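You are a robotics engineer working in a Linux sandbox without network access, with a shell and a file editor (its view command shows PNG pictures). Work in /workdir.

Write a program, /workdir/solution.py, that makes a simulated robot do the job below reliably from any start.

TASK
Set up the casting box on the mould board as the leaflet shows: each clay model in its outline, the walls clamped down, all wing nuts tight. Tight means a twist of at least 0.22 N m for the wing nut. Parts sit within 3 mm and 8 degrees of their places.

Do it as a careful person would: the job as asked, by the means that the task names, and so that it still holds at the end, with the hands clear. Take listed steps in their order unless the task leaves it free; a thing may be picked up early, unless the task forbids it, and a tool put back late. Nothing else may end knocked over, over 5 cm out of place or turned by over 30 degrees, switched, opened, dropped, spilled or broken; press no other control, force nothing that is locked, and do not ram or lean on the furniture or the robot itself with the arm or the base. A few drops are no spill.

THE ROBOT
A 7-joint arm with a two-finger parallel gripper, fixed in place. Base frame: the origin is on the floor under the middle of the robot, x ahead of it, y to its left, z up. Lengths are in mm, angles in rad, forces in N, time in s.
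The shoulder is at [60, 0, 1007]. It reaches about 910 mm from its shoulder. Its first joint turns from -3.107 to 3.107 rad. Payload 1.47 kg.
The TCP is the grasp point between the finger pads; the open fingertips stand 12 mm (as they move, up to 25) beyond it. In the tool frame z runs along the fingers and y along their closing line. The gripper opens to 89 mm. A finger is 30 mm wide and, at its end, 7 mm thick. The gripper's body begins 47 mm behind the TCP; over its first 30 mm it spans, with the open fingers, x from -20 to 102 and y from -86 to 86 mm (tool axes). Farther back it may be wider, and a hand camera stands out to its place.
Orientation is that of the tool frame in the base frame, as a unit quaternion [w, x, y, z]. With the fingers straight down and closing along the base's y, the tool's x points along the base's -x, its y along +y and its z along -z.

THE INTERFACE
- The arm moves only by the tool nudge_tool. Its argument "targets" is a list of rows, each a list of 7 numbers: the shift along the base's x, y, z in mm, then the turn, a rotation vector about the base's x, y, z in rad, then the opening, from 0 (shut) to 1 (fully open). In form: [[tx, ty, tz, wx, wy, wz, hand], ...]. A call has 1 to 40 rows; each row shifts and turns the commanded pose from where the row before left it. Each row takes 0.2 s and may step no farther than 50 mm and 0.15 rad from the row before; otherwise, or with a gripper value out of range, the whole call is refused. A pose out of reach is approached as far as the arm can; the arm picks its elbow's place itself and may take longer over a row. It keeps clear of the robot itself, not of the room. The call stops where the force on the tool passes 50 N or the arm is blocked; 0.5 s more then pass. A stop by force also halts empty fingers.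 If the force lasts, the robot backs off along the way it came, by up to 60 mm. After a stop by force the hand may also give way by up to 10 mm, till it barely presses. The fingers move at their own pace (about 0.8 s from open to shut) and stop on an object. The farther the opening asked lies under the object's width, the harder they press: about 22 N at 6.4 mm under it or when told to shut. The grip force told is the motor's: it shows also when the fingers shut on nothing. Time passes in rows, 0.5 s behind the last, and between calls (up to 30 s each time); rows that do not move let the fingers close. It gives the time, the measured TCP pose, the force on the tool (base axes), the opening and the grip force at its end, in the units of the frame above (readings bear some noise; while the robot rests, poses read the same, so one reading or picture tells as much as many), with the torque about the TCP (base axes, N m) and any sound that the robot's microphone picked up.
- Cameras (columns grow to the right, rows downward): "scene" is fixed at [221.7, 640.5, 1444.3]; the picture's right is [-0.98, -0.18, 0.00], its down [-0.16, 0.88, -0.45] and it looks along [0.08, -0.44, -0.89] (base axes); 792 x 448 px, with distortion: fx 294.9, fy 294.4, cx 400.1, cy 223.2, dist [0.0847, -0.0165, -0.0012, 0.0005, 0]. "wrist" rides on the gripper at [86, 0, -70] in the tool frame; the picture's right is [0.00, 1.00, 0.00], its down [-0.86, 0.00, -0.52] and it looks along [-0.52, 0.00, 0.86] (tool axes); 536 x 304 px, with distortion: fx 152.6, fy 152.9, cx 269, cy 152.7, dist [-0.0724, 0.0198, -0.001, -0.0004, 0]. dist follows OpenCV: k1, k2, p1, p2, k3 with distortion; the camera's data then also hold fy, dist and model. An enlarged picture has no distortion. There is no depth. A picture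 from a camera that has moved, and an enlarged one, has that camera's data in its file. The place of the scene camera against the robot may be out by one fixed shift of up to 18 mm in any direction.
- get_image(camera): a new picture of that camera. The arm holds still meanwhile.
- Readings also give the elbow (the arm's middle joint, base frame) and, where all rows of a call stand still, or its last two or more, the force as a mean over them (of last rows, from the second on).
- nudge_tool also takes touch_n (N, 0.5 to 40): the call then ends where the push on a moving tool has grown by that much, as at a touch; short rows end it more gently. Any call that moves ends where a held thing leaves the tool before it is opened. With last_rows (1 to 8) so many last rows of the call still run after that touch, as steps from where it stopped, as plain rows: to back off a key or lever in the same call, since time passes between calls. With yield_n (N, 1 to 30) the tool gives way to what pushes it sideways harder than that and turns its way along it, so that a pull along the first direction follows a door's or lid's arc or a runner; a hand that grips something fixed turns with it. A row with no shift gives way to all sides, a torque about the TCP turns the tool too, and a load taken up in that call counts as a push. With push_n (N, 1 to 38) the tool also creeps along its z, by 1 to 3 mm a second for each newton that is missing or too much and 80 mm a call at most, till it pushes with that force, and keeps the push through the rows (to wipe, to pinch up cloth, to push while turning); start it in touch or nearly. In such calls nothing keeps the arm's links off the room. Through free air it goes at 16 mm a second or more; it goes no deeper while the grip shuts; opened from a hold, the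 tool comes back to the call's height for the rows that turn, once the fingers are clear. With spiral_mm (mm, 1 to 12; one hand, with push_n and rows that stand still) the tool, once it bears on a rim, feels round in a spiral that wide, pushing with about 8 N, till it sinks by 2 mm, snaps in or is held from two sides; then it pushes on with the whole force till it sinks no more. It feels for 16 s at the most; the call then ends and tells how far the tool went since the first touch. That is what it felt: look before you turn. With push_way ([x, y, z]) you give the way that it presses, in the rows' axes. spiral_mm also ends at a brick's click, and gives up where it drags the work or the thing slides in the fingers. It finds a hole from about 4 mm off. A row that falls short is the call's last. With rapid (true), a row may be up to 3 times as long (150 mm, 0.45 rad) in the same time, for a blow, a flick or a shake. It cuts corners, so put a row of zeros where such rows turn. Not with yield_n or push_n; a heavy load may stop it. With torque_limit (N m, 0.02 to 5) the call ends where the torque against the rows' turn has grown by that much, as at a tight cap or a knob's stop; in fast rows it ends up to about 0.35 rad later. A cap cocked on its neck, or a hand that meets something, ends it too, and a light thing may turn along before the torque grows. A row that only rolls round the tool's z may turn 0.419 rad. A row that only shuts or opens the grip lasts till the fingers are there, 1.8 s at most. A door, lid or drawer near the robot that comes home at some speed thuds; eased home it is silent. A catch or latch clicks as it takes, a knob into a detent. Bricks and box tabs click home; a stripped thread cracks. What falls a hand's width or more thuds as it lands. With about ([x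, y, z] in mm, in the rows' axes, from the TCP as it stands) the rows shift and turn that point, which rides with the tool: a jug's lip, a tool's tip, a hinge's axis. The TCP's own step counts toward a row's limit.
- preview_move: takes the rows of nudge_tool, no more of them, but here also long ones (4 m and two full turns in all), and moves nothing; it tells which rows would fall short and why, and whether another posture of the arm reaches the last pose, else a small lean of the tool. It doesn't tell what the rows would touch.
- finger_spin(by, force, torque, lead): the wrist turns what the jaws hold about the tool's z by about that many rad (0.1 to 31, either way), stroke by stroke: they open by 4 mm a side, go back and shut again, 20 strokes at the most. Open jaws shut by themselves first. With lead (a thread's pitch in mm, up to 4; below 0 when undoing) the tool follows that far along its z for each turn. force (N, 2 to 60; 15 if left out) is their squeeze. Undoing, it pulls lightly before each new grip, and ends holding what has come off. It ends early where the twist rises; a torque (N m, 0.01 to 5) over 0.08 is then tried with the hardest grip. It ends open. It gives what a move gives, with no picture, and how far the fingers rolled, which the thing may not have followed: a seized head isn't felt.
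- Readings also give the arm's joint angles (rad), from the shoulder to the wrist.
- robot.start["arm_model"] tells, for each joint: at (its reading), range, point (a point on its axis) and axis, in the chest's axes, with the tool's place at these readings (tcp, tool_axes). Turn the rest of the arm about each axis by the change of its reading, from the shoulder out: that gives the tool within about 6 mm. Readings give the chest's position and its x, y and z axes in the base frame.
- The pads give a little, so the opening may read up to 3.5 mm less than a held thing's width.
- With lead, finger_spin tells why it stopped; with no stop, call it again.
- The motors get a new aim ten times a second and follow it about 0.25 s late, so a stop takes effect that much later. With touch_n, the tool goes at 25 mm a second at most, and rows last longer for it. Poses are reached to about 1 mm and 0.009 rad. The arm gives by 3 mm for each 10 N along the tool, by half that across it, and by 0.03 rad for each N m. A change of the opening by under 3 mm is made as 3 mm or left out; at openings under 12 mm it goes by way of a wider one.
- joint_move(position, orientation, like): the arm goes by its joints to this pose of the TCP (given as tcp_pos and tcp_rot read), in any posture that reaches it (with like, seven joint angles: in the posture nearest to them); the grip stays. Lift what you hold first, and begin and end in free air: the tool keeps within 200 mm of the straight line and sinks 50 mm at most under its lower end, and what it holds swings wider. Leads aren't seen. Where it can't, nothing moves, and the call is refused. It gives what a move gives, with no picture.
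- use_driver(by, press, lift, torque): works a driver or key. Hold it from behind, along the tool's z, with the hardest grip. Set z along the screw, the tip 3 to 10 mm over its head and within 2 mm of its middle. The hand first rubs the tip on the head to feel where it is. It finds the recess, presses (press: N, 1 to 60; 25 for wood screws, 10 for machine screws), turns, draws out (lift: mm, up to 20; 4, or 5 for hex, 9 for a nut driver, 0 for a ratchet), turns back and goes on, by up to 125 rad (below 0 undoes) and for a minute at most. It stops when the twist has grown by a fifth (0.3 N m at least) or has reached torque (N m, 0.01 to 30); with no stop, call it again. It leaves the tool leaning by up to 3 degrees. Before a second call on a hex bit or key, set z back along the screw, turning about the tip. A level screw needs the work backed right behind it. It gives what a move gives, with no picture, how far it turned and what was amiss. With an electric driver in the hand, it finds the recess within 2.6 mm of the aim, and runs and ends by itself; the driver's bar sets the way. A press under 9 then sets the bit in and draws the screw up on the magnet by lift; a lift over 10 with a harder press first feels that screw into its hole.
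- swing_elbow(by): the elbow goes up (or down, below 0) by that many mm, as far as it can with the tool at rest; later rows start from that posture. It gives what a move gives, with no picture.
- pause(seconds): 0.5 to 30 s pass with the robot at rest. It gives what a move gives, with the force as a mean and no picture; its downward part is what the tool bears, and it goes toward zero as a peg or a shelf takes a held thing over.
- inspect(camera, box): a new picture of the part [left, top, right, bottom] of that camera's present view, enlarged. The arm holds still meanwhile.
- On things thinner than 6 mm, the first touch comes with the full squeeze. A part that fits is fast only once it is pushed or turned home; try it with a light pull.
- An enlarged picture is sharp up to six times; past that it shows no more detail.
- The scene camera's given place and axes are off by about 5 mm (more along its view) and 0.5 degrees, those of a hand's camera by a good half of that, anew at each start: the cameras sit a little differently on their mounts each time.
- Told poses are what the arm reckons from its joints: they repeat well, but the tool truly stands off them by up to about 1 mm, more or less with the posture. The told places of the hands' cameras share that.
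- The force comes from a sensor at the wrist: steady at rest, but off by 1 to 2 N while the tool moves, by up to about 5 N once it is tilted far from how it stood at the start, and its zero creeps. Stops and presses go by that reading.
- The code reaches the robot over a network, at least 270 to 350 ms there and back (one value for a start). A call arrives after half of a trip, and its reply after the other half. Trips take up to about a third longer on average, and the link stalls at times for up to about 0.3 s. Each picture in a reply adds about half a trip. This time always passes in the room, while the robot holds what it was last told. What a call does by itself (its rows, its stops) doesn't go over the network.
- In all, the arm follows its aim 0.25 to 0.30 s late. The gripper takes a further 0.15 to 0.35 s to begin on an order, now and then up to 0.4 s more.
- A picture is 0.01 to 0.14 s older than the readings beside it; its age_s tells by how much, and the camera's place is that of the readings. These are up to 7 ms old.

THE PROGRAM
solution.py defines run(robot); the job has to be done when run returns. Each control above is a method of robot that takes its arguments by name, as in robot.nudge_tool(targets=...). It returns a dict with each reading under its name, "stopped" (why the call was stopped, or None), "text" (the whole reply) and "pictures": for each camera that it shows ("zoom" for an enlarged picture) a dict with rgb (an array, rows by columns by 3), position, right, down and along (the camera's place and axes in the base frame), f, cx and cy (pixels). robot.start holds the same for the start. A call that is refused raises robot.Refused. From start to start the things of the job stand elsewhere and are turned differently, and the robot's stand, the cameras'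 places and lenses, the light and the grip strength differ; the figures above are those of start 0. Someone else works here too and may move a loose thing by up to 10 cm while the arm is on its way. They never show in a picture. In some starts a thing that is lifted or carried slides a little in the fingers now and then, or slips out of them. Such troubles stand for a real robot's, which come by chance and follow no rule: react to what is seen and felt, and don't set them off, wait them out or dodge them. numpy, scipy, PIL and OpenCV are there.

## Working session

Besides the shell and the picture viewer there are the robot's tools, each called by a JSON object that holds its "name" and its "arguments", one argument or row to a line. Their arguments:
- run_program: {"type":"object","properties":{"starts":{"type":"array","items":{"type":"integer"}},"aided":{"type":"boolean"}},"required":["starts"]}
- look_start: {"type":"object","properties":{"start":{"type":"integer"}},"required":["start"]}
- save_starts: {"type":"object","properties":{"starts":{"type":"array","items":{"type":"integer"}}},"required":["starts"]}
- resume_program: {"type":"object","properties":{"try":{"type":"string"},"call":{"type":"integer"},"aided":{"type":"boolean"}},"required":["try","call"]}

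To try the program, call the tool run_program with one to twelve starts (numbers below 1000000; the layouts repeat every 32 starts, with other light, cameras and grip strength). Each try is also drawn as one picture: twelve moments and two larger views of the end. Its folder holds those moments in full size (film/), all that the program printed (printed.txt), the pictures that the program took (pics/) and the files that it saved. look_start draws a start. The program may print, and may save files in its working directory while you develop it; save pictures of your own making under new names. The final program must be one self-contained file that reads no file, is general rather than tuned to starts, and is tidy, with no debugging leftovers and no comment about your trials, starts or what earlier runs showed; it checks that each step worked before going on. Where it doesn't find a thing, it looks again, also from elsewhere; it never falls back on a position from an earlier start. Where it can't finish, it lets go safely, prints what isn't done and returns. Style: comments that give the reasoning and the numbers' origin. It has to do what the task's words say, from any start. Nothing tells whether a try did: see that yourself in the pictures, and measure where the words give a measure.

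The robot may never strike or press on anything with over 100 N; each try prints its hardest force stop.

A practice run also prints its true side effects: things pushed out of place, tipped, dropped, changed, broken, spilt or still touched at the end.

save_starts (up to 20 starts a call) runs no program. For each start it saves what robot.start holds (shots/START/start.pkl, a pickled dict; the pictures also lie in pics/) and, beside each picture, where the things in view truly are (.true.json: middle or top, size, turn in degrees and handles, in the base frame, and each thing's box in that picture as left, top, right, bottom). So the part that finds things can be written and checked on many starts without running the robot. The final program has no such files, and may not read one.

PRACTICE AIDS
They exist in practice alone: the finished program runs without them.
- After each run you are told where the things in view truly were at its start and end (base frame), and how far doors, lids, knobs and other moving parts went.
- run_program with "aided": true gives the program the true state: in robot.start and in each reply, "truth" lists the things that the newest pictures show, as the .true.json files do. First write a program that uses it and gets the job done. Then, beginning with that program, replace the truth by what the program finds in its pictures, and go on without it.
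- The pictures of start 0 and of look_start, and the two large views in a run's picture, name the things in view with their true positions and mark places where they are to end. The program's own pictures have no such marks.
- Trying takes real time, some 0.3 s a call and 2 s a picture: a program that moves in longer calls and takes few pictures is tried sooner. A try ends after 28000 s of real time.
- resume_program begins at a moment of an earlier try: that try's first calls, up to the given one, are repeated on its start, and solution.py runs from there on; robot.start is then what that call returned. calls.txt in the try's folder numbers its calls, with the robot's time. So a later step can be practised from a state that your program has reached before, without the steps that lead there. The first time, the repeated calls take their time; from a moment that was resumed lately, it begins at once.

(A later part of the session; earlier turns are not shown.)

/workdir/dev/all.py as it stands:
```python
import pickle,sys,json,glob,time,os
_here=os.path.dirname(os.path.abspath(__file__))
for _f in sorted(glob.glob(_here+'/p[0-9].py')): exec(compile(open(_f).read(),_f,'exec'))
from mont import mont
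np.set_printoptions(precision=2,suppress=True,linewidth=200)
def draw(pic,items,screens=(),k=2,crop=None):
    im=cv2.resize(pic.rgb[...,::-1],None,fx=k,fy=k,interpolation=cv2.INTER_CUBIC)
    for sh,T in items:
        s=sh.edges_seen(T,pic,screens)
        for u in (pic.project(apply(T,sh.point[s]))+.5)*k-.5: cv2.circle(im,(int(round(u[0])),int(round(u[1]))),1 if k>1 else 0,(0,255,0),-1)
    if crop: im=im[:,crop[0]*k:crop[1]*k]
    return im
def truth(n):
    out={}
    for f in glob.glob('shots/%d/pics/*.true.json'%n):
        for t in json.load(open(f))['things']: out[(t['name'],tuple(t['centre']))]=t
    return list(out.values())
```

```bash
cd /workdir; awk '/== installed leaf/{f=1} f' runs/022_start3/log.txt | grep -v "no free\|free way" | head -150 | cut -c1-190
```

```text
 137  360 == installed leaf
 140  366  sits heart True [-0.1  0.3 -0.  -0.  -0.   0.4] sup 0.72
 140  366  sits bear True [-0.2  0.5 -0.1  0.   0.   0.2] sup 0.86
 140  366  sits leaf True [ 0.1  0.4 -0.   0.  -0.  -0.1] sup 0.70
 140  366  sits owl True [ 0.5 -0.5 -0.   0.  -0.  -0.3] sup 0.80
 140  366  sits paw True [ 0.1  0.4  0.  -0.   0.   1. ] sup 0.75
 140  366  sits pig True [-0.7  0.  -0.   0.   0.   0.1] sup 0.87
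 140  366 == installed owl
 143  371 locate long wall True [216.9 498.8 771.8] moved 0.8 merit [1.18, 0.62] r 523
 148  386 pick long wall w 8.9 gap 8.7 play 7.0 polar [-0.97, -0.0, -0.0] J3 0.15
 150  394  hold [-0.2  0.1  0.2  0.1  0.2 -0.1] sup 0.74
 152  399   lower 9.2 True err [0.06, 0.33, 0.18]
 153  401   lower 7.3 True err [0.36, 0.33, 0.03]
 156  406   lower 8.6 True err [-0.25, 0.29, 0.15]
 157  407   lower 7.6 True err [-0.35, -0.41, -0.21]
 160  412   lower 7.4 True err [0.15, 0.28, -0.1]
 161  414   lower 7.4 True err [0.35, 0.58, -0.1]
 164  419   lower 7.5 True err [0.33, -0.06, -0.1]
 165  420   lower 7.5 True err [0.33, -0.06, -0.1]
 168  425   lower 7.4 True err [-0.15, -0.13, -0.03]
 169  427   lower 7.4 True err [-0.25, -0.23, -0.13]
 172  432   lower 7.3 True err [0.77, -0.2, 0.02]
 173  434   lower 7.3 True err [0.97, 0.0, 0.02]
 176  438   lower 7.3 True err [0.02, -0.58, -0.03]
 177  440   lower 7.3 True err [-0.18, -0.68, -0.03]
 181  445  hold [ 0.1  0.1  0.2  0.1 -0.2  0.1] sup 0.84
 183  450   lower 8.0 True err [0.34, 0.04, 0.06]
 184  452   lower 7.1 True err [0.64, -0.06, 0.06]
 187  456   lower 7.0 True err [0.2, -0.02, 0.06]
 188  458   lower 6.9 True err [0.6, 0.28, 0.06]
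 191  463   lower 7.1 True err [0.03, -0.06, 0.06]
 192  464   lower 7.1 True err [0.13, -0.16, 0.06]
 195  469   lower 7.0 True err [0.08, 0.52, -0.01]
 196  471   lower 6.9 True err [0.08, 0.62, -0.01]
 199  476   lower 6.8 True err [-0.41, 0.0, 0.06]
 200  477   lower 6.8 True err [-0.41, 0.0, 0.06]
 203  482   lower 6.9 True err [0.16, -0.04, 0.09]
 204  484   lower 6.9 True err [0.26, -0.04, 0.09]
 207  489   lower 6.9 True err [0.49, 0.14, -0.04]
 208  490   lower 6.9 True err [0.59, 0.24, -0.04]
 212  496  hold [ 0.2  0.1 -0.   0.2  0.1 -0. ] sup 0.81
 214  500   lower 10.3 True err [-0.23, 0.44, -0.01]
 215  502   lower 6.9 True err [-0.03, 0.54, 0.09]
 218  506   lower 7.7 True err [0.21, -0.33, -0.02]
 219  508   lower 6.8 True err [0.21, 0.37, 0.13]
 222  513   lower 6.7 True err [0.3, 0.02, 0.09]
 223  515   lower 6.7 True err [0.3, 0.02, 0.09]
 226  519   lower 7.6 True err [-0.54, -0.11, -0.06]
 227  521   lower 7.1 True err [-0.64, -0.11, -0.06]
 230  526   lower 6.8 True err [0.32, 0.23, -0.01]
 231  528   lower 6.8 True err [0.32, 0.43, -0.01]
 234  533   lower 6.9 True err [-0.08, -0.3, -0.01]
 235  534   lower 6.9 True err [-0.28, -0.4, -0.01]
 238  539   lower 6.7 True err [0.14, 0.11, -0.09]
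 239  541   lower 6.7 True err [0.04, 0.11, -0.09]
 241  544   FAILED the long wall doesn't go into its place
 244  557   lower 27.9 True err [-0.28, 0.1, 0.11]
 246  561  aside [563.7 128.6 858.9]
 249  567 locate long wall True [573.8 142.1 771.6] moved 5.9 merit [1.1, 0.91] r 533
 254  581 pick long wall w 8.7 gap 8.7 play 7.0 polar [-0.67, -0.0, 0.0] J3 0.13
 255  583   ! nudge_tool {} stopped in row 6: the held thing left the tool; the commanded pose is now the measured one [] gap 0.0 F [-0.7, -0.1, -0.1]
 256  585   FAILED the long wall slipped out of the fingers
 260  592 locate long wall True [562.5 169.4 772.5] moved 34.0 merit [1.18, 0.99] r 531
 265  608 pick long wall w 8.6 gap 8.7 play 7.0 polar [-0.4, -0.0, 0.0] J3 0.11
 267  612  hold [-0.9  0.2  1.2  0.1  0.  -0.1] sup 0.74
 269  617   lower 8.9 True err [0.15, 0.23, 0.08]
 270  619   lower 8.9 True err [0.35, 0.43, 0.08]
 273  623   lower 9.7 True err [-0.1, -0.04, -0.05]
 274  625   lower 9.3 True err [-0.3, 0.06, -0.05]
 277  630   lower 9.1 True err [0.41, 0.46, -0.1]
 278  632   lower 9.1 True err [0.41, 0.46, -0.1]
 281  637   lower 9.2 True err [0.12, 0.07, -0.1]
 282  639   lower 9.2 True err [0.22, 0.17, -0.1]
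 285  643   lower 9.0 True err [0.0, -0.44, 0.05]
 286  645   lower 9.0 True err [0.0, -0.34, 0.05]
 289  650   lower 9.3 True err [0.65, 0.32, 0.05]
 290  652   lower 9.3 True err [0.65, 0.52, 0.05]
 293  656   lower 9.7 True err [-0.4, -0.37, 0.05]
 294  658   lower 9.4 True err [-0.4, 0.13, 0.05]
 298  663  hold [-0.9 -0.1  0.5 -0.1 -0.2  0. ] sup 0.76
 300  668   lower 8.5 True err [0.75, 0.18, -0.04]
 301  670   lower 8.5 True err [0.75, 0.28, 0.07]
 304  674   lower 8.3 True err [0.38, -0.45, -0.01]
 305  676   lower 8.3 True err [0.28, -0.15, -0.01]
 308  681   lower 8.4 True err [0.15, -0.7, 0.03]
 309  682   lower 8.4 True err [0.15, -0.6, 0.03]
 312  687   lower 8.5 True err [0.07, 0.28, -0.01]
 313  689   lower 8.5 True err [0.37, 0.48, -0.01]
 316  694   lower 8.4 True err [-0.23, 0.18, -0.04]
 317  696   lower 8.4 True err [-0.23, 0.18, -0.04]
 320  700   lower 8.3 True err [-0.19, 0.26, -0.07]
 321  702   lower 8.3 True err [-0.29, 0.26, -0.07]
 324  707   lower 8.7 True err [0.49, -0.29, 0.19]
 325  709   lower 8.6 True err [0.69, 0.01, 0.04]
 329  714  hold [-1.7  0.1  0.4  0.1 -0.4  0. ] sup 0.84
 331  719   lower 8.1 True err [0.38, 0.07, 0.05]
 332  721   lower 8.1 True err [0.18, -0.13, -0.05]
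 335  726   lower 7.8 True err [0.11, 0.09, 0.01]
 336  727   lower 7.8 True err [0.21, 0.19, 0.01]
 339  732   lower 7.8 True err [0.26, 0.01, -0.02]
 340  734   lower 7.8 True err [0.46, 0.11, -0.02]
 343  739   lower 7.8 True err [-0.01, -0.32, 0.13]
 344  741   lower 7.8 True err [-0.01, -0.32, -0.02]
 347  746   lower 7.7 True err [0.71, -0.16, 0.02]
 348  747   lower 7.6 True err [0.61, 0.34, 0.02]
 351  752   lower 7.7 True err [-0.15, -0.6, -0.2]
 352  754   lower 7.6 True err [0.05, -0.5, -0.2]
 355  759   lower 7.8 True err [0.22, 0.17, -0.08]
 356  761   lower 7.8 True err [0.22, 0.27, -0.08]
 358  764   FAILED the long wall doesn't go into its place
 361  775   lower 35.8 True err [0.28, 0.23, 0.34]
 361  775   FAILED the long wall touched down too early
 364  787   lower 23.4 True err [0.02, -0.01, 0.13]
 366  790  aside [638.7  29.2 867.9]
 369  798 locate long wall True [181.2 469.6 771.9] moved 0.5 merit [1.08, 0.56] r 485
 374  812 pick long wall w 8.8 gap 8.7 play 7.0 polar [-0.92, -0.0, -0.0] J3 0.47
 376  821  hold [-0.4 -0.   0.5  0.   0.5 -0.1] sup 0.79
 378  826   lower 6.4 True err [-0.08, 0.5, 0.19]
 379  827   lower 6.3 True err [0.42, 0.4, 0.19]
 382  832   lower 6.1 True err [-0.37, 0.26, -0.06]
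 383  834   lower 6.0 True err [-0.47, 0.26, -0.06]
 383  834  seated [-0.9  0.6  2.1 -0.   0.3 -0.1] F [-0.4 -0.7 -0.5]
 386  838  sits long wall True [-0.1  0.8 -0.1 -0.1 -0.1 -0.1] sup 0.62
 386  838 == installed long wall
 388  841 locate long wall True [654.4  41.8 772. ] moved 6.1 merit [1.11, 0.87] r 596
 393  856   ! nudge_tool {} stopped in row 5: the held thing left the tool; the commanded pose is now the measured one [] gap 0.0 F [-0.2, -0.2, -1.0]
 394  857   FAILED the long wall slipped out of the fingers
 398  865 locate long wall True [657.7  41.1 772. ] moved 6.7 merit [1.1, 0.9] r 599
 403  879 pick long wall w 8.8 gap 8.7 play 7.0 polar [-0.66, -0.0, 0.0] J3 0.06
 405  885  hold [-1.7 -0.   0.6  0.  -0.3 -0.2] sup 0.80
 407  889   lower 8.8 True err [0.14, 0.23, -0.01]
 408  891   lower 8.8 True err [0.14, 0.23, -0.01]
 411  896   lower 8.8 True err [-0.09, -0.03, 0.02]
 412  897   lower 8.8 True err [-0.19, 0.07, 0.02]
 415  902   lower 8.7 True err [0.73, -0.2, 0.2]
 416  904   lower 8.7 True err [0.63, -0.0, 0.2]
 419  908   lower 8.7 True err [0.45, -0.25, 0.05]
 420  910   lower 8.8 True err [0.65, -0.15, 0.05]
 423  915   lower 8.7 True err [0.13, -0.4, 0.09]
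 424  916   lower 8.7 True err [0.23, -0.2, 0.09]
 427  921   lower 8.8 True err [0.41, 0.21, 0.13]
 428  923   lower 8.7 True err [0.61, 0.61, 0.02]
 431  927   lower 9.9 True err [-0.45, -0.18, -0.16]
 432  929   lower 8.8 True err [-0.35, 0.02, -0.16]
 436  934  hold [ 0.2  0.2  0.1  0.1 -0.5  0. ] sup 0.77
 438  939   lower 8.2 True err [0.18, 0.41, -0.01]
 439  940   lower 8.1 True err [0.28, 0.61, -0.01]
 442  945   lower 8.1 True err [0.23, 0.12, 0.06]
 443  947   lower 8.1 True err [0.33, 0.32, 0.06]
 446  952   lower 8.1 True err [-0.16, -0.29, 0.06]
```

```bash
cd /workdir && cat dev/tr.py dev/t_m.py; ls runs/022_start3
```

```text
from all import *
def load(run): return pickle.load(open(f'runs/{run}/trace.pkl','rb'))
def pic_of(s,c):
    d=dict(rgb=s['rgb'],f=s['f'][0],fy=s['f'][1],cx=s['centre'][0]+.5,cy=s['centre'][1]+.5,right=s['told'][:3,0],down=s['told'][:3,1],along=s['told'][:3,2],position=s['told'][:3,3])
    return Picture(d,c,[(finger_shape(round(s['gap']+2)),s['T'])])
def bench_of(st):
    b=Bench(st['B'],np.array([60.,0,1007]))
    for k,T,pl in st['things']:
        t=Thing(k,T);t.placed=pl;b.add(t)
    b.rack=[(RACK,T) for T in st['rack']]
    return b
def sheet(ims,cols,path='/tmp/m.png'):
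    h,w=ims[0].shape[:2];ims=[cv2.resize(i,(w,h)) for i in ims]
    while len(ims)%cols: ims.append(np.zeros_like(ims[0]))
    cv2.imwrite(path,np.vstack([np.hstack(ims[i:i+cols]) for i in range(0,len(ims),cols)]))
def label(im,t): cv2.putText(im,str(t),(5,20),0,0.6,(0,255,255),2);return im
from tr import *
run=sys.argv[1];a,b=map(int,sys.argv[2:4])
tr=load(run)
ims=[label(s['rgb'][...,::-1].copy(),s['call']) for s in tr['shots'] if a<=s['call']<=b]
print(len(ims))
sheet(ims[:12],3)
calls.txt
film
film.png
log.txt
pics
printed.txt
solution.py
trace.pkl
```

```bash
cd /workdir && for s in 2 4 5 6 7; do echo "--- $s"; awk '/locate long wall/{f=1} /locate bar/{f=0} f' runs/022_start$s/log.txt | awk '/lower/{printf "%s ",$4; next} {print}' | grep -v "locate" | cut -c1-260; done
```

```text
--- 2
 140  351 pick long wall w 8.8 gap 8.7 play 7.0 polar [-0.82, -0.0, -0.0] J3 0.24
 142  360  hold [ 4.1  0.   7.1  0.1  6.2 -0. ] sup 0.86
9.5 3.6  145  367  seated [-0.1  0.9 -0.5  0.2 -0.5  0.1] F [ 0.  -0.1  0.3]
 148  371  sits long wall True [ 0.1  0.2  0.1  0.   0.  -0.1] sup 0.60
 148  371 == installed long wall
 155  390 pick long wall w 8.8 gap 8.7 play 7.0 polar [-0.76, -0.0, -0.0] J3 0.38
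 157  397  hold [ 0.5 -0.1  0.5  0.   0.5 -0. ] sup 0.78
8.2 8.0 8.0 7.9 7.8 7.7 7.9 7.8 7.6 7.6 8.2 7.7 7.7 7.7  188  446  hold [-0.8  0.1  0.5  0.  -0.  -0.1] sup 0.75
7.0 7.0 7.0 7.0 7.0 7.0 7.2 7.0 6.9 6.8 6.9 6.8 6.8 6.7  219  494  hold [-0.4  0.3  0.2  0.2  0.2  0. ] sup 0.78
6.8 6.8 6.7 6.6 6.4 6.3 7.0 6.6 6.6 6.5 7.2 6.7 6.5 6.5  248  541   FAILED the long wall doesn't go into its place
27.4  253  558  aside [280.8 493.2 858.5]
 261  578 pick long wall w 8.8 gap 8.7 play 7.0 polar [0.52, -0.0, 0.0] J3 -0.07
 263  583  hold [-1.2  0.1  1.3  0.1  0.3 -0.1] sup 0.77
8.7 7.9 8.4 7.8 7.7 7.6 7.7 7.7 7.6 7.5 7.8 7.5 7.7 7.7  294  632  hold [-0.3  0.2  0.5  0.   0.1  0. ] sup 0.77
10.6 7.0 7.2 6.9 7.2 7.1 6.9 6.8 7.0 6.9 7.0 6.9 6.7 6.7  325  681  hold [ 0.4 -0.6  0.  -0.4  0.1 -0. ] sup 0.74
6.4 6.4 6.4 6.3 6.5 6.5 7.0 6.5 7.1 6.5 6.6 6.5 6.7 6.7  354  727   FAILED the long wall doesn't go into its place
27.4  359  745  aside [280.3 493.  859.4]
 366  763 pick long wall w 8.7 gap 8.7 play 7.0 polar [0.52, -0.0, 0.0] J3 0.06
 368  768  hold [-1.3  0.2  1.1  0.1  0.4 -0.1] sup 0.77
7.6 7.6 7.9 7.8 7.7 7.6 7.7 7.7 8.3 7.6 7.5 7.4 7.5 7.5  399  817  hold [ 0.3  0.1  0.6  0.   0.1 -0. ] sup 0.78
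7.0 6.9 6.8 6.7 6.5 6.5 6.5 6.4 6.6 6.5 6.6 6.6 6.3 6.3  430  866  hold [-0.4 -0.   0.2  0.  -0.2 -0.1] sup 0.79
6.2 6.2 6.1 6.1 5.9 5.9  441  885  seated [ 1.5 -0.4  1.8  0.2 -0.1 -0. ] F [ 0.1 -1.5  1.8]
 444  889  sits long wall True [-0.  -0.6  0.  -0.  -0.  -0.3] sup 0.66
 444  889 == installed long wall
 452  909 pick short wall w 8.9 gap 8.7 play 7.0 polar [-0.7, -0.0, -0.0] J3 0.15
 454  913  hold [ 0.3 -0.  -0.8 -0.1  0.3 -0. ] sup 0.77
5.7 5.8  457  924  seated [ 1.3  0.1  1.7  0.2 -0.2  0.1] F [ 0.4 -0.8  0.7]
 460  928  sits short wall True [-0.7  0.1 -0.   0.1 -0.   0.1] sup 0.97
 460  928 == installed short wall
 467  947 pick short wall w 8.8 gap 8.7 play 7.0 polar [-0.63, -0.0, -0.0] J3 0.15
 469  951  hold [-0.5 -0.1 -0.9  0.1  0.2 -0.1] sup 0.85
4.8  471  960  seated [ 0.1  0.3  0.7  0.1 -0.1  0.1] F [ 0.3 -1.1  0.2]
 474  964  sits short wall True [-0.2  0.1 -0.1  0.1 -0.   0.1] sup 0.93
 474  964 == installed short wall
--- 4
 140  372 pick long wall w 8.8 gap 8.7 play 7.0 polar [-0.7, -0.0, -0.0] J3 -0.00
 142  376  hold [ 0.9  0.1 -0.2  0.1  0.3 -0.1] sup 0.84
4.2  144  380  seated [ 0.5 -0.4  0.2 -0.1  0.2  0. ] F [ 0.2  0.3 -0.7]
 147  384  sits long wall True [ 0.2  1.1  0.1 -0.1 -0.   0.1] sup 0.86
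 147  384 == installed long wall
 155  405 pick long wall w 8.8 gap 8.7 play 7.0 polar [-0.62, -0.0, -0.0] J3 -0.07
 157  409  hold [-0.7  0.2 -1.1  0.1  0.1 -0. ] sup 0.79
4.4  159  413  seated [ 0.3  0.1  0.4  0.  -0.2 -0.1] F [-0.4 -0.2  0.1]
 162  417  sits long wall True [-0.4 -0.2 -0.   0.1 -0.  -0.1] sup 0.88
 162  417 == installed long wall
 170  437 pick short wall w 8.8 gap 8.7 play 7.0 polar [-0.53, -0.0, -0.0] J3 -0.06
 172  442  hold [-0.5  0.1 -0.   0.2  0.4  0. ] sup 0.90
5.3 4.5  175  453  seated [ 0.4  0.1  0.5 -0.1  0.2 -0.2] F [-0.1 -0.1  0. ]
 180  460  sits short wall True [ 1.2  0.1 -0.  -0.1  0.  -0.2] sup 0.98
 180  460 == installed short wall
 188  480 pick short wall w 8.6 gap 8.7 play 7.0 polar [-0.43, -0.0, -0.0] J3 -0.10
 190  486  hold [-0.3 -0.2 -0.2  0.   0.4 -0. ] sup 0.84
4.5  192  495  seated [ 0.3 -0.   0.4 -0.  -0.2 -0. ] F [ 0.3  0.  -0.5]
 195  499  sits short wall True [ 2.2 -0.4  0.1 -0.   0.   0.1] sup 0.90
 195  499 == installed short wall
--- 5
 132  304 pick long wall w 8.9 gap 8.7 play 7.0 polar [-0.89, -0.0, 0.0] J3 -0.03
 134  312  hold [-0.7 -0.2  0.  -0.  -0.1 -0. ] sup 0.73
13.7 9.1 8.9 8.9 8.8 8.7 8.7 8.7 9.0 8.8 9.3 8.8 8.6 8.5  165  358  hold [-0.3  0.1  0.1 -0.  -0.5 -0.1] sup 0.77
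8.6 8.2 8.5 8.4 8.3 8.2 8.1 8.1 8.4 8.3 8.2 8.1 8.6 8.3  196  405  hold [-0.5  0.2 -0.3  0.1 -0.6  0.1] sup 0.76
8.0 8.0 8.2 8.2 8.0 8.0 8.2 8.2 7.9 7.9 10.4 8.0 8.0 8.0  225  449   FAILED the long wall doesn't go into its place
28.9  230  464  aside [ 521.9 -351.   859.3]
 237  482 pick long wall w 8.8 gap 8.7 play 7.0 polar [0.43, 0.0, 0.0] J3 -0.43
 239  486  hold [-2.2 -0.2  0.4 -0.1 -0.3 -0.1] sup 0.68
9.0 9.0 9.0 8.9 8.9 8.9 8.7 8.7 8.7 8.6 8.8 8.7 8.7 8.6  270  532  hold [-0.9  0.1 -0.   0.  -0.8  0.1] sup 0.73
8.4 8.4 8.2 8.2 8.4 8.4 8.2 8.2 8.3 8.2 8.3 8.3 8.0 8.0  301  578  hold [-0.3  0.   0.1  0.  -0.3 -0.2] sup 0.77
7.8 7.8 7.8 7.8 7.6 7.6 7.5 7.4 7.7 7.7 7.3 7.3 7.5 7.4  330  623   FAILED the long wall doesn't go into its place
28.1  335  638  aside [ 521.  -350.9  859.6]
 342  656 pick long wall w 8.8 gap 8.7 play 7.0 polar [0.43, 0.0, 0.0] J3 -0.38
 344  660  hold [-0.3 -0.  11.6  0.   3.5  0. ] sup 0.65
5.6 5.6  347  666  seated [-0.2 -0.4  1.5  0.2  0.4 -0.1] F [-0.4 -0.5 -0.6]
 350  670  sits long wall True [ 0.   1.4  0.  -0.  -0.   0. ] sup 0.89
 350  670 == installed long wall
 357  688 pick long wall w 9.0 gap 8.7 play 7.0 polar [-0.82, -0.0, 0.0] J3 -0.00
 359  696  hold [-0.3 -0.2 -0.1 -0.1  0.4 -0.1] sup 0.73
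4.6  361  700  seated [ 0.2  0.4  0.6  0.1 -0.1  0.3] F [-0.1 -0.3 -1.1]
 364  704  sits long wall True [-0.  -0.2  0.1  0.   0.   0.1] sup 0.90
 364  704 == installed long wall
 371  722 pick short wall w 8.9 gap 8.7 play 7.0 polar [-0.74, -0.0, 0.0] J3 -0.02
 373  726  hold [ 0.4 -0.2  7.7 -0.1  0.1  0. ] sup 0.62
7.3 6.3 6.4 6.4 6.2 6.2 6.4 6.3 6.0 6.0 6.0 6.0 6.4 6.2  404  777  hold [-0.3  0.4  0.   0.  -0.3 -0. ] sup 0.65
6.0 6.0  407  787  seated [ 0.2 -0.   2.   0.   0.1  0. ] F [-0.6 -0.5  1.5]
 410  791  sits short wall True [ 0.   0.6 -0.   0.1 -0.   0.1] sup 0.89
 410  791 == installed short wall
 417  809   ! nudge_tool {} stopped in row 5: the held thing left the tool; the commanded pose is now the measured one [] gap 0.0 F [-0.2, -0.2, -0.6]
 418  811   FAILED the short wall slipped out of the fingers
 427  832 pick short wall w 8.6 gap 8.7 play 7.0 polar [-0.63, -0.0, 0.0] J3 -0.04
 429  836  hold [-0.4 -0.1  0.6 -0.1  1.3  0. ] sup 0.78
9.5 7.1 6.9 6.8 6.7 6.7 9.0 6.6 6.7 6.7 6.7 6.7 6.8 6.7  460  886  hold [-0.4  0.1 -0.2 -0.1 -0.6  0. ] sup 0.82
4.9 4.8  463  897  seated [ 0.4  0.4  0.8  0.1 -0.1 -0.1] F [-0.6 -0.6  0.3]
 466  900  sits short wall True [ 0.2  0.7 -0.   0.1 -0.1  0.1] sup 0.87
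 466  900 == installed short wall
--- 6
 149  356 pick long wall w 8.7 gap 8.8 play 7.0 polar [-0.71, -0.0, 0.0] J3 0.25
 151  360  hold [ 0.7  0.5 -0.5  0.2  0.2 -0. ] sup 0.66
4.6  153  365  seated [ 0.3 -0.6  0.7  0.1  0.2  0. ] F [-0.8 -0.1  0.8]
 156  368  sits long wall True [-0.1  0.3  0.  -0.   0.   0.1] sup 0.87
 156  368 == installed long wall
 163  388 pick long wall w 8.9 gap 8.8 play 7.0 polar [-0.65, -0.0, 0.0] J3 0.37
 165  392  hold [ 0.9  0.5 -0.3  0.3  0.1  0.1] sup 0.65
7.0 6.6 6.5 6.4 6.5 6.4 6.6 6.5 6.9 6.4 6.4 6.4 6.5 6.4  196  442  hold [ 0.5  0.2 -0.2 -0.   0.1  0.1] sup 0.65
6.7 6.7 6.6 6.5 7.1 6.5 6.5 6.5 6.4 6.4 6.5 6.5 6.4 6.4  227  492  hold [-0.1 -0.1 -0.2 -0.1 -0.1 -0.1] sup 0.63
6.5 6.4 6.2 6.2 6.7 6.5 6.2 6.0 6.1 6.1 6.2 6.2 6.0 5.9  254  537  seated [-1.2 -0.1  1.9  0.1 -0.1 -0.1] F [-0.8  0.1  1. ]
 257  541  sits long wall True [-0.6 -1.7  0.  -0.   0.   0.1] sup 0.84
 257  541 == installed long wall
 265  562 pick short wall w 8.9 gap 8.8 play 7.0 polar [-0.59, -0.0, 0.0] J3 0.20
 267  567  hold [ 0.5  0.3 -0.5  0.3 -0.5  0. ] sup 0.63
4.0  269  576  seated [ 1.   0.1 -0.   0.3 -0.1  0.1] F [-0.5  0.1  0.6]
 272  580  sits short wall True [ 1.7  0.2  0.1 -0.1  0.  -0. ] sup 0.84
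 272  580 == installed short wall
 279  599 pick short wall w 9.0 gap 8.8 play 7.0 polar [-0.52, -0.0, 0.0] J3 0.27
 281  604  hold [ 0.6  0.4 -0.5  0.4 -0.1 -0.1] sup 0.71
4.7  283  613  seated [0.4 0.4 0.8 0.2 0.1 0.1] F [-0.2  0.3  1. ]
 286  617  sits short wall True [ 0.9  0.6  0.1 -0.   0.  -0. ] sup 0.81
 286  617 == installed short wall
--- 7
 128  317 pick long wall w 8.7 gap 8.7 play 7.0 polar [-1.46, -0.0, -0.0] J3 0.16
 130  326  hold [ 2.3  0.2  1.1 -0.   2.6 -0.1] sup 0.77
8.1 3.6  133  332  seated [-0.1  0.3 -0.5  0.3 -0.5  0.1] F [ 0.6 -0.5  0.3]
 136  336  sits long wall True [-0.4  0.5  0.   0.1 -0.1 -0. ] sup 0.82
 136  336 == installed long wall
 143  356 pick long wall w 8.7 gap 8.7 play 7.0 polar [-1.47, -0.0, -0.0] J3 0.17
 145  365  hold [ 2.2 -0.   3.2 -0.   3.4 -0.1] sup 0.81
9.0 5.4  148  371  seated [ 0.8 -0.1  1.2 -0.3 -0.8  0. ] F [ 0.1 -0.7  0.6]
 151  375  sits long wall True [-0.8 -0.1 -0.1 -0.  -0.2 -0.1] sup 0.89
 151  375 == installed long wall
 158  395 pick short wall w 8.6 gap 8.7 play 7.0 polar [-1.44, -0.0, -0.0] J3 -0.01
 160  400  hold [-0.4 -0.1  0.7  0.2  0.7 -0.1] sup 0.87
4.3  162  409  seated [ 0.4  0.3  0.2 -0.1 -0.4 -0.2] F [-0.1 -1.   0.7]
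 165  413  sits short wall True [ 0.5  0.7 -0.   0.1 -0.  -0.3] sup 0.77
 165  413 == installed short wall
 172  431 pick short wall w 8.6 gap 8.7 play 7.0 polar [-1.45, -0.0, -0.0] J3 -0.15
 174  436  hold [-0.2 -0.1  0.3  0.2  0.6 -0.1] sup 0.90
5.1 5.1  177  447  seated [ 0.8  0.2  1.  -0.1 -0.3 -0.2] F [-0.8 -0.8  1.3]
 180  451  sits short wall True [0.7 1.2 0.1 0.  0.  0.3] sup 0.75
 180  451 == installed short wall
```

```bash
cd /workdir && python3 dev/t_m.py 022_start3 141 390
```

```text
13
```

View /tmp/m.png

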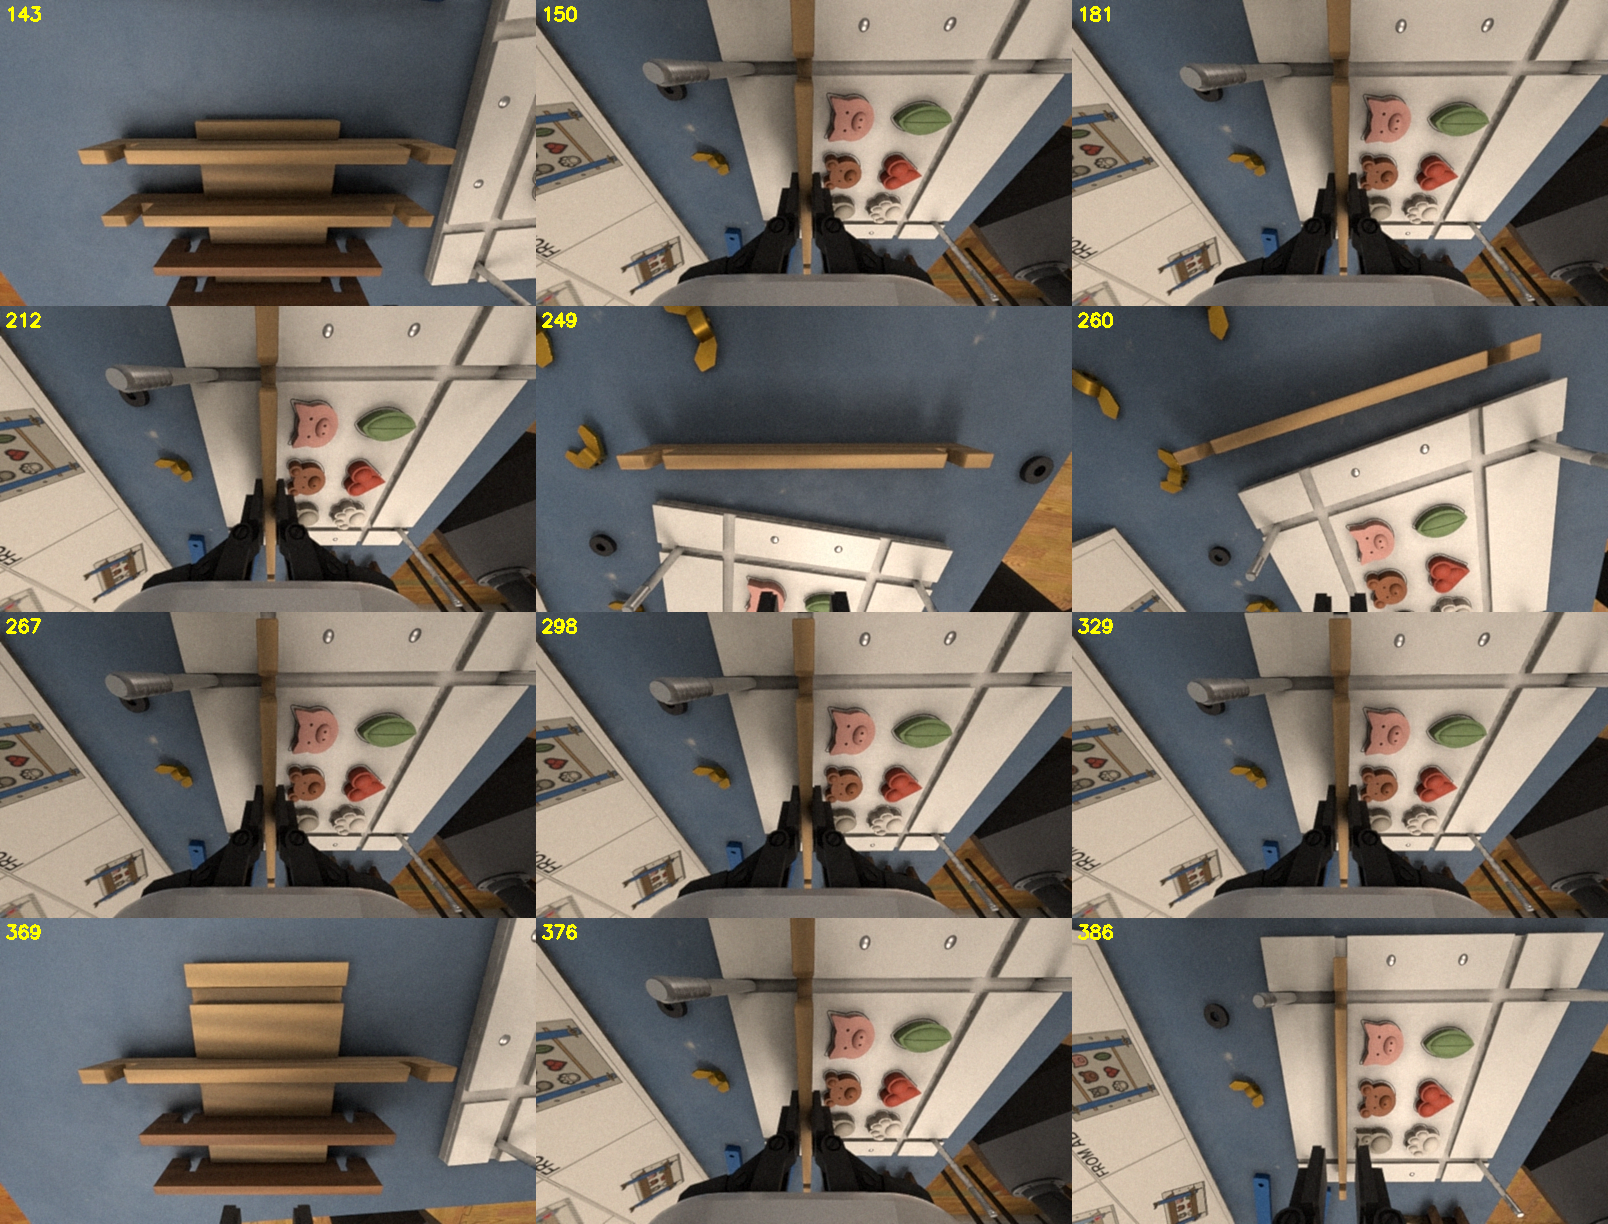

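```bash
cd /workdir && for s in 2 5; do echo "--- $s"; awk '/locate nut/{f=1} f' runs/022_start$s/log.txt | awk '/ lower /{printf "%s ",$4; next} /  turn/{next} /reach nut/{next} {print}' | grep -v "== screwed" | head -75| cut -c1-200; done
```

```text
--- 2
 614 1318 locate nut True [554.6 462.6 748.3] moved 0.4 merit [1.19, 0.95] r 677
 619 1331 pick nut w 20.0 gap 20.3 play 6.0 polar [1.21, 0.0, 0.0] J3 -0.18
25.4  623 1346  aside [635.8 278.3 826.3]
 625 1349 locate nut True [636.8 278.7 748.4] moved 0.7 merit [1.2, 0.94] r 640
 630 1362 pick nut w 41.5 gap 40.9 play 7.0 polar [-0.37, -0.0, 0.0] J3 0.00
 631 1366   ! nudge_tool {} stopped in row 10: the held thing left the tool; the commanded pose is now the measured one [] gap 24.4 F [-0.1, -1.2, 0.8]
 632 1367   FAILED the nut slipped out of the fingers
 636 1372 locate nut True [558.7 205.6 748.3] moved 0.8 merit [1.21, 0.94] r 539
 641 1385 pick nut w 41.5 gap 40.9 play 7.0 polar [-0.26, -0.0, 0.0] J3 -0.04
24.4  649 1409  stood [684.2  31.4 750.8] [ 0.   0.6  0.   1.5 -0.   1.1  0. ]
 651 1411 locate nut True [681.9  31.2 750.9] moved 2.3 merit [1.11, 0.61] r 623
 656 1425 pick nut w 16.0 gap 16.8 play 7.0 polar [-1.33, -0.0, 0.0] J3 0.23
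 658 1430  hold [-0.2 -0.1 -0.5 -0.1  0.7  0.1] sup 0.97
4.8  660 1435  seated [ 0.5 -0.1  0.8  0.1 -0.4  0.1] F [-0.6 -1.2  0.9]
 663 1438  sits nut True [ 0.2  0.2  0.  -0.  -0.  -0.3] sup 0.90
 663 1438 == installed nut
 702 1566 locate nut True [600.9  45.5 748.3] moved 0.8 merit [1.11, 0.85] r 543
 702 1566 locate nut True [600.9  45.5 748.3] moved 80.8 merit [1.11, 0.85] r 543
 706 1576   FAILED the jaws shut to 16 mm, the nut measures 20
 710 1582 locate nut True [696.7 113.  748.3] moved 0.4 merit [1.13, 0.84] r 647
 715 1595 pick nut w 20.0 gap 20.3 play 6.0 polar [1.3, 0.0, 0.0] J3 -0.39
25.1  719 1607  aside [687.6 127.3 826.2]
 721 1609 locate nut True [687.8 126.9 748.3] moved 0.3 merit [1.26, 0.85] r 640
 726 1624 pick nut w 41.5 gap 40.9 play 7.0 polar [1.84, 0.0, -0.0] J3 -0.48
24.3  734 1648  stood [690.9 127.9 750.8] [ 0.2  0.7  0.   1.4  0.   1.1 -0. ]
 736 1650 locate nut True [687.1 126.4 750.9] moved 4.2 merit [1.14, 0.58] r 640
 741 1663 pick nut w 16.0 gap 16.8 play 7.0 polar [-1.3, -0.0, 0.0] J3 0.23
 743 1667  hold [ 0.7 -0.2 -0.2 -0.2  0.8  0. ] sup 0.95
5.0 4.9  746 1674  seated [ 0.6  0.3  0.9 -0.  -0.4  0. ] F [-0.1 -1.   5.9]
 749 1678  sits nut True [ 0.   0.   0.  -0.  -0.  -0.2] sup 0.94
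 749 1678 == installed nut
 782 1789 locate nut True [603.2  41.8 748.2] moved 6.5 merit [1.04, 0.81] r 545
 786 1801   FAILED the jaws shut to 14 mm, the nut measures 42
 794 1816 locate nut True [631.9  60.6 748.3] moved 0.6 merit [0.92, 0.89] r 575
 794 1816 locate nut True [631.9  60.6 748.3] moved 12.6 merit [0.92, 0.89] r 575
 798 1827   FAILED the jaws shut to 16 mm, the nut measures 20
 802 1835 locate nut True [627.2  61.4 748.3] moved 7.7 merit [0.99, 0.82] r 570
 807 1847 pick nut w 20.0 gap 16.5 play 6.0 polar [-0.82, -0.0, 0.0] J3 -0.05
25.1  811 1859  aside [653.1  90.3 826.4]
 813 1861 locate nut True [643.9  94.7 748.4] moved 6.1 merit [1.11, 0.87] r 591
 818 1874 pick nut w 41.5 gap 40.9 play 7.0 polar [-0.92, -0.0, 0.0] J3 -0.01
24.9  826 1897  stood [651.4 120.2 750.8] [ 0.2  0.5 -0.   1.6 -0.   1.   0. ]
 828 1899 locate nut True [648.5 119.2 751. ] moved 3.1 merit [1.13, 0.62] r 600
 833 1913 pick nut w 16.0 gap 16.8 play 7.0 polar [-1.36, -0.0, 0.0] J3 0.23
 835 1918  hold [ 1.5  0.1 -0.4  0.1  0.4 -0.2] sup 0.97
9.3 5.3  838 1924  seated [ 0.7 -0.   1.3 -0.2 -0.   0. ] F [ 0.3 -0.3  0.1]
 841 1927  sits nut True [-0.2  0.4  0.1  0.   0.  -0.4] sup 0.81
 841 1927 == installed nut
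 874 2036 locate nut True [558.6  61.5 748.3] moved 45.2 merit [1.03, 0.72] r 502
 879 2050 pick nut w 41.5 gap 40.9 play 7.0 polar [-1.05, -0.0, 0.0] J3 0.26
25.2  887 2073  stood [579.2  78.3 750.8] [ 0.1  0.3  0.   2.  -0.   0.9  0. ]
 889 2075 locate nut True [575.9  77.9 750.9] moved 3.3 merit [1.14, 0.6] r 522
 894 2089 pick nut w 16.0 gap 16.8 play 7.0 polar [-1.34, -0.0, 0.0] J3 0.18
 896 2092  hold [ 0.7  0.1 -0.6 -0.1  0.7 -0.2] sup 0.94
4.2  898 2098  seated [ 0.2 -0.   0.2 -0.2 -0.1 -0.1] F [-0.2 -0.8 -0.3]
 901 2101  sits nut True [ 0.1 -0.1  0.  -0.  -0.  -0.6] sup 0.93
 901 2101 == installed nut
 960 2274 == tight (0.15, 1.8) z 0.89 twists ~ | 0.07 0.11 0.10 0.10 0.10 0.12 0.11 0.11 0.11 0.12 0.13 0.12 0.14 0.13 0.12 0.12 0.15 ~
 988 2338 == tight (0.4,) z -0.37 twists ~ | 0.10 0.12 0.15 0.14 0.17 0.23 0.20 0.24 0.26 0.23 0.39 0.25 0.28 0.31 0.39 0.37 0.44
1005 2377 == tight (0.4,) z 0.23 twists | 0.12 0.15 0.15 0.15 0.22 0.24 0.22 0.30 0.40
1031 2440 == tight (0.15, 1.8) z 0.19 twists ~ | 0.05 0.09 0.11 0.08 0.09 0.09 0.11 0.11 0.10 0.13 0.13 0.13 0.14 0.14 0.15 ~
1055 2496 == tight (0.4,) z 0.61 twists ~ | 0.14 0.17 0.12 0.22 0.21 0.21 0.26 0.34 0.37 0.39 0.30 0.28 0.32 0.48
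1119 2607 == tight (0.4,) z 0.12 twists | 0.13 0.09 0.13 0.15 0.13 0.12 0.08 0.19 0.17 0.12 0.14 0.19 0.19 0.19 0.18 0.15 0.19 0.25 0.24 0.20 0.15 0.20 0.25 0.12 0.14 0.14 0.26 0.17 0.29 0.26 0.19 0.2
1129 2633 == tight (0.4,) z -0.15 twists | 0.13 0.46
1139 2654 == tight (0.4,) z 0.35 twists | 0.29 0.54
1150 2678 == tight (0.4,) z 0.31 twists | 0.19 0.29 0.45
1165 2707 == tight (0.4,) z 0.13 twists | 0.17 0.19 0.38 0.32 0.33 0.41 0.44
1169 2716  sits pig True [-0.1  0.3 -0.   0.  -0.   0. ] sup 0.85
1169 2716  sits heart True [-0.2  0.   0.  -0.   0.   0.3] sup 0.89
1169 2716  sits bear True [ 0.  -0.1 -0.   0.  -0.   0.1] sup 0.91
1169 2716  sits leaf True [ 0.1 -0.2  0.  -0.   0.  -0.2] sup 0.86
1169 2716  sits owl True [-0.1  0.2  0.   0.   0.  -0. ] sup 0.86
1169 2716  sits paw True [-0.1 -0.4  0.1  0.   0.   0.6] sup 0.89
1169 2716 end, cpu 120
--- 5
 556 1099 locate nut True [ 626.7 -244.2  748.3] moved 0.4 merit [1.07, 0.96] r 617
 561 1112 pick nut w 41.5 gap 40.7 play 7.0 polar [0.87, 0.0, 0.0] J3 -0.03
25.3  568 1133  stood [ 544.4 -451.   750.7] [-0.8  0.8  0.   1.2 -0.   1.2  0. ]
 570 1135 locate nut True [ 541.5 -448.5  750.7] moved 3.8 merit [1.04, 0.47] r 658
 575 1149 pick nut w 16.0 gap 16.7 play 7.0 polar [-1.37, -0.0, 0.0] J3 0.24
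 577 1154  hold [-0.3 -0.3  0.1 -0.1  0.9 -0. ] sup 0.93
3.8  579 1159  seated [-0.3  0.2 -0.2 -0.1 -0.2 -0.3] F [-0.4 -0.4 -0.1]
 582 1162  sits nut True [ 0.2  0.2  0.1 -0.   0.  -0.3] sup 0.90
 582 1162 == installed nut
 616 1272 locate nut True [ 409.8 -270.2  748.2] moved 0.8 merit [1.05, 0.93] r 442
 621 1285 pick nut w 41.5 gap 40.7 play 7.0 polar [-1.7, -0.0, 0.0] J3 0.03
 624 1297   ! nudge_tool {} stopped in row 11: the held thing left the tool; the commanded pose is now the measured one ['heard: thud'] gap 16.7 F [-0.4, -0.5, -0.3]
 625 1298   FAILED the nut slipped out of the fingers
 630 1310   FAILED the robot refused a move (it found no way there; nothing moved)
 631 1310 locate nut True [ 283.7 -163.2  748.1] moved 1.6 merit [1.17, 0.89] r 277
 634 1316 locate nut True [ 272.2 -244.6  748.5] moved 1.2 merit [1.03, 0.79] r 324
 639 1328 pick nut w 20.0 gap 20.1 play 6.0 polar [1.06, 0.0, -0.0] J3 0.16
26.2  643 1339  aside [ 310.9 -285.2  826.7]
 644 1343   FAILED the robot refused a move (it found no way there; nothing moved)
 645 1343 locate nut True [ 283.5 -163.2  748.3] moved 0.2 merit [1.19, 0.89] r 277
 648 1348 locate nut True [ 310.4 -285.8  748.4] moved 1.2 merit [1.17, 0.87] r 380
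 653 1360 pick nut w 20.0 gap 20.5 play 6.0 polar [0.54, 0.0, 0.0] J3 0.02
26.1  657 1370  aside [ 310.4 -285.6  826.7]
 659 1372 locate nut True [ 310.4 -285.9  748.5] moved 0.9 merit [1.18, 0.9] r 380
 664 1386 pick nut w 41.5 gap 40.7 play 7.0 polar [2.08, 0.0, -0.0] J3 0.10
24.8  672 1412  stood [ 423.8 -456.9  750.7] [-0.9  0.5 -0.   1.7  0.   1.   0. ]
 674 1414 locate nut True [ 423.5 -454.8  750.7] moved 2.1 merit [1.07, 0.47] r 582
 679 1428 pick nut w 16.0 gap 16.7 play 7.0 polar [-1.27, -0.0, 0.0] J3 0.16
 681 1431  hold [ 0.3  0.   0.2 -0.1  0.7 -0.3] sup 0.90
4.2  683 1436  seated [ 0.3 -0.4  0.2 -0.2 -0.1  0.1] F [-0.1 -0.2  0.4]
 686 1440  sits nut True [ 0.2 -0.2  0.1  0.   0.  -0. ] sup 0.89
 686 1440 == installed nut
 724 1560 locate nut True [ 326.5 -353.4  748.3] moved 0.5 merit [1.03, 0.86] r 443
 724 1560 locate nut True [ 326.5 -353.4  748.3] moved 80.6 merit [1.03, 0.86] r 443
 729 1573 pick nut w 41.5 gap 40.7 play 7.0 polar [-1.17, -0.0, 0.0] J3 0.01
25.3  737 1596  stood [ 384.7 -408.3  750.7] [-0.9  0.3 -0.   2.   0.   0.9 -0. ]
 739 1598 locate nut True [ 383.5 -407.1  750.7] moved 1.7 merit [1.11, 0.49] r 520
 744 1611 pick nut w 16.0 gap 16.7 play 7.0 polar [-1.35, -0.0, 0.0] J3 0.09
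 746 1616  hold [ 2.5 -0.3 -2.5  0.2  1.7  0.1] sup 0.95
17.3 17.3 17.2 17.2 17.3 17.3 17.1 6.9 9.8 6.6 8.9 6.7 6.6 6.6  777 1664  hold [ 0.8 -0.4  0.   0.   1.  -1.9] sup 0.93
17.3 17.3 17.1 17.1 17.2 17.2 16.9 16.9 16.9 16.9 17.0 17.0 17.1 17.0  808 1708  hold [-0.2  0.3 -0.1  0.2  1.3 -0.3] sup 0.94
16.7 16.6 16.6 16.6 15.6 6.3 8.6 6.6 9.2 6.2 6.1 6.1 8.1 6.6  837 1754   FAILED the nut doesn't go into its place
27.4  842 1766  aside [409.4 148.4 828.5]
 845 1770 locate nut True [410.6 148.3 750.8] moved 0.4 merit [1.09, 0.61] r 381
 850 1781 pick nut w 16.0 gap 16.7 play 7.0 polar [-0.27, -0.0, 0.0] J3 -0.01
 852 1784  hold [ 1.3 -0.5 -0.6 -0.1  0.3 -0.5] sup 0.91
12.2 5.7  855 1790  seated [ 0.7  0.4  1.7 -0.   0.2 -0.2] F [ 0.6 -0.5  0.4]
 858 1793  sits nut True [-0.1  0.1  0.   0.  -0.   0.1] sup 0.80
 858 1793 == installed nut
 890 1898   FAILED the robot refused a move (it found no way there; nothing moved)
 891 1898 locate nut True [ 283.5 -163.2  748.2] moved 0.1 merit [1.15, 0.87] r 277
 891 1898   FAILED the nut can't be taken where it lies
 894 1904   FAILED the robot refused a move (it found no way there; nothing moved)
 895 1904 locate nut True [ 283.5 -163.1  748.2] moved 0.1 merit [1.2, 0.9] r 277
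 895 1904   FAILED the nut can't be taken where it lies
 898 1911   FAILED the robot refused a move (it found no way there; nothing moved)
 899 1911 locate nut True [ 283.5 -163.3  748.3] moved 0.1 merit [1.18, 0.85] r 277
 899 1911   FAILED the nut can't be taken where it lies
 902 1917   FAILED the robot refused a move (it found no way there; nothing moved)
 903 1917 locate nut True [ 283.6 -163.2  748.3] moved 0.1 merit [1.13, 0.83] r 277
 903 1917   FAILED the nut can't be taken where it lies
 906 1924   FAILED the robot refused a move (it found no way there; nothing moved)
 907 1924 locate nut True [ 283.5 -163.3  748.3] moved 0.1 merit [1.17, 0.88] r 277
 907 1924   FAILED the nut can't be taken where it lies
 910 1931   FAILED the robot refused a move (it found no way there; nothing moved)
 911 1931 locate nut True [ 283.5 -163.4  748.3] moved 0.1 merit [1.2, 0.91] r 277
 911 1931   FAILED the nut can't be taken where it lies
 914 1938   FAILED the robot refused a move (it found no way there; nothing moved)
 915 1938 locate nut True [ 283.5 -163.5  748.3] moved 0.0 merit [1.17, 0.87] r 277
 915 1938   FAILED the nut can't be taken where it lies
 918 1945   FAILED the robot refused a move (it found no way there; nothing moved)
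 919 1945 locate nut True [ 283.6 -163.5  748.3] moved 0.0 merit [1.2, 0.86] r 277
 919 1945   FAILED the nut can't be taken where it lies
 922 1951   FAILED the robot refused a move (it found no way there; nothing moved)
 923 1951 locate nut True [ 283.6 -163.2  748.2] moved 0.3 merit [1.2, 0.91] r 277
```

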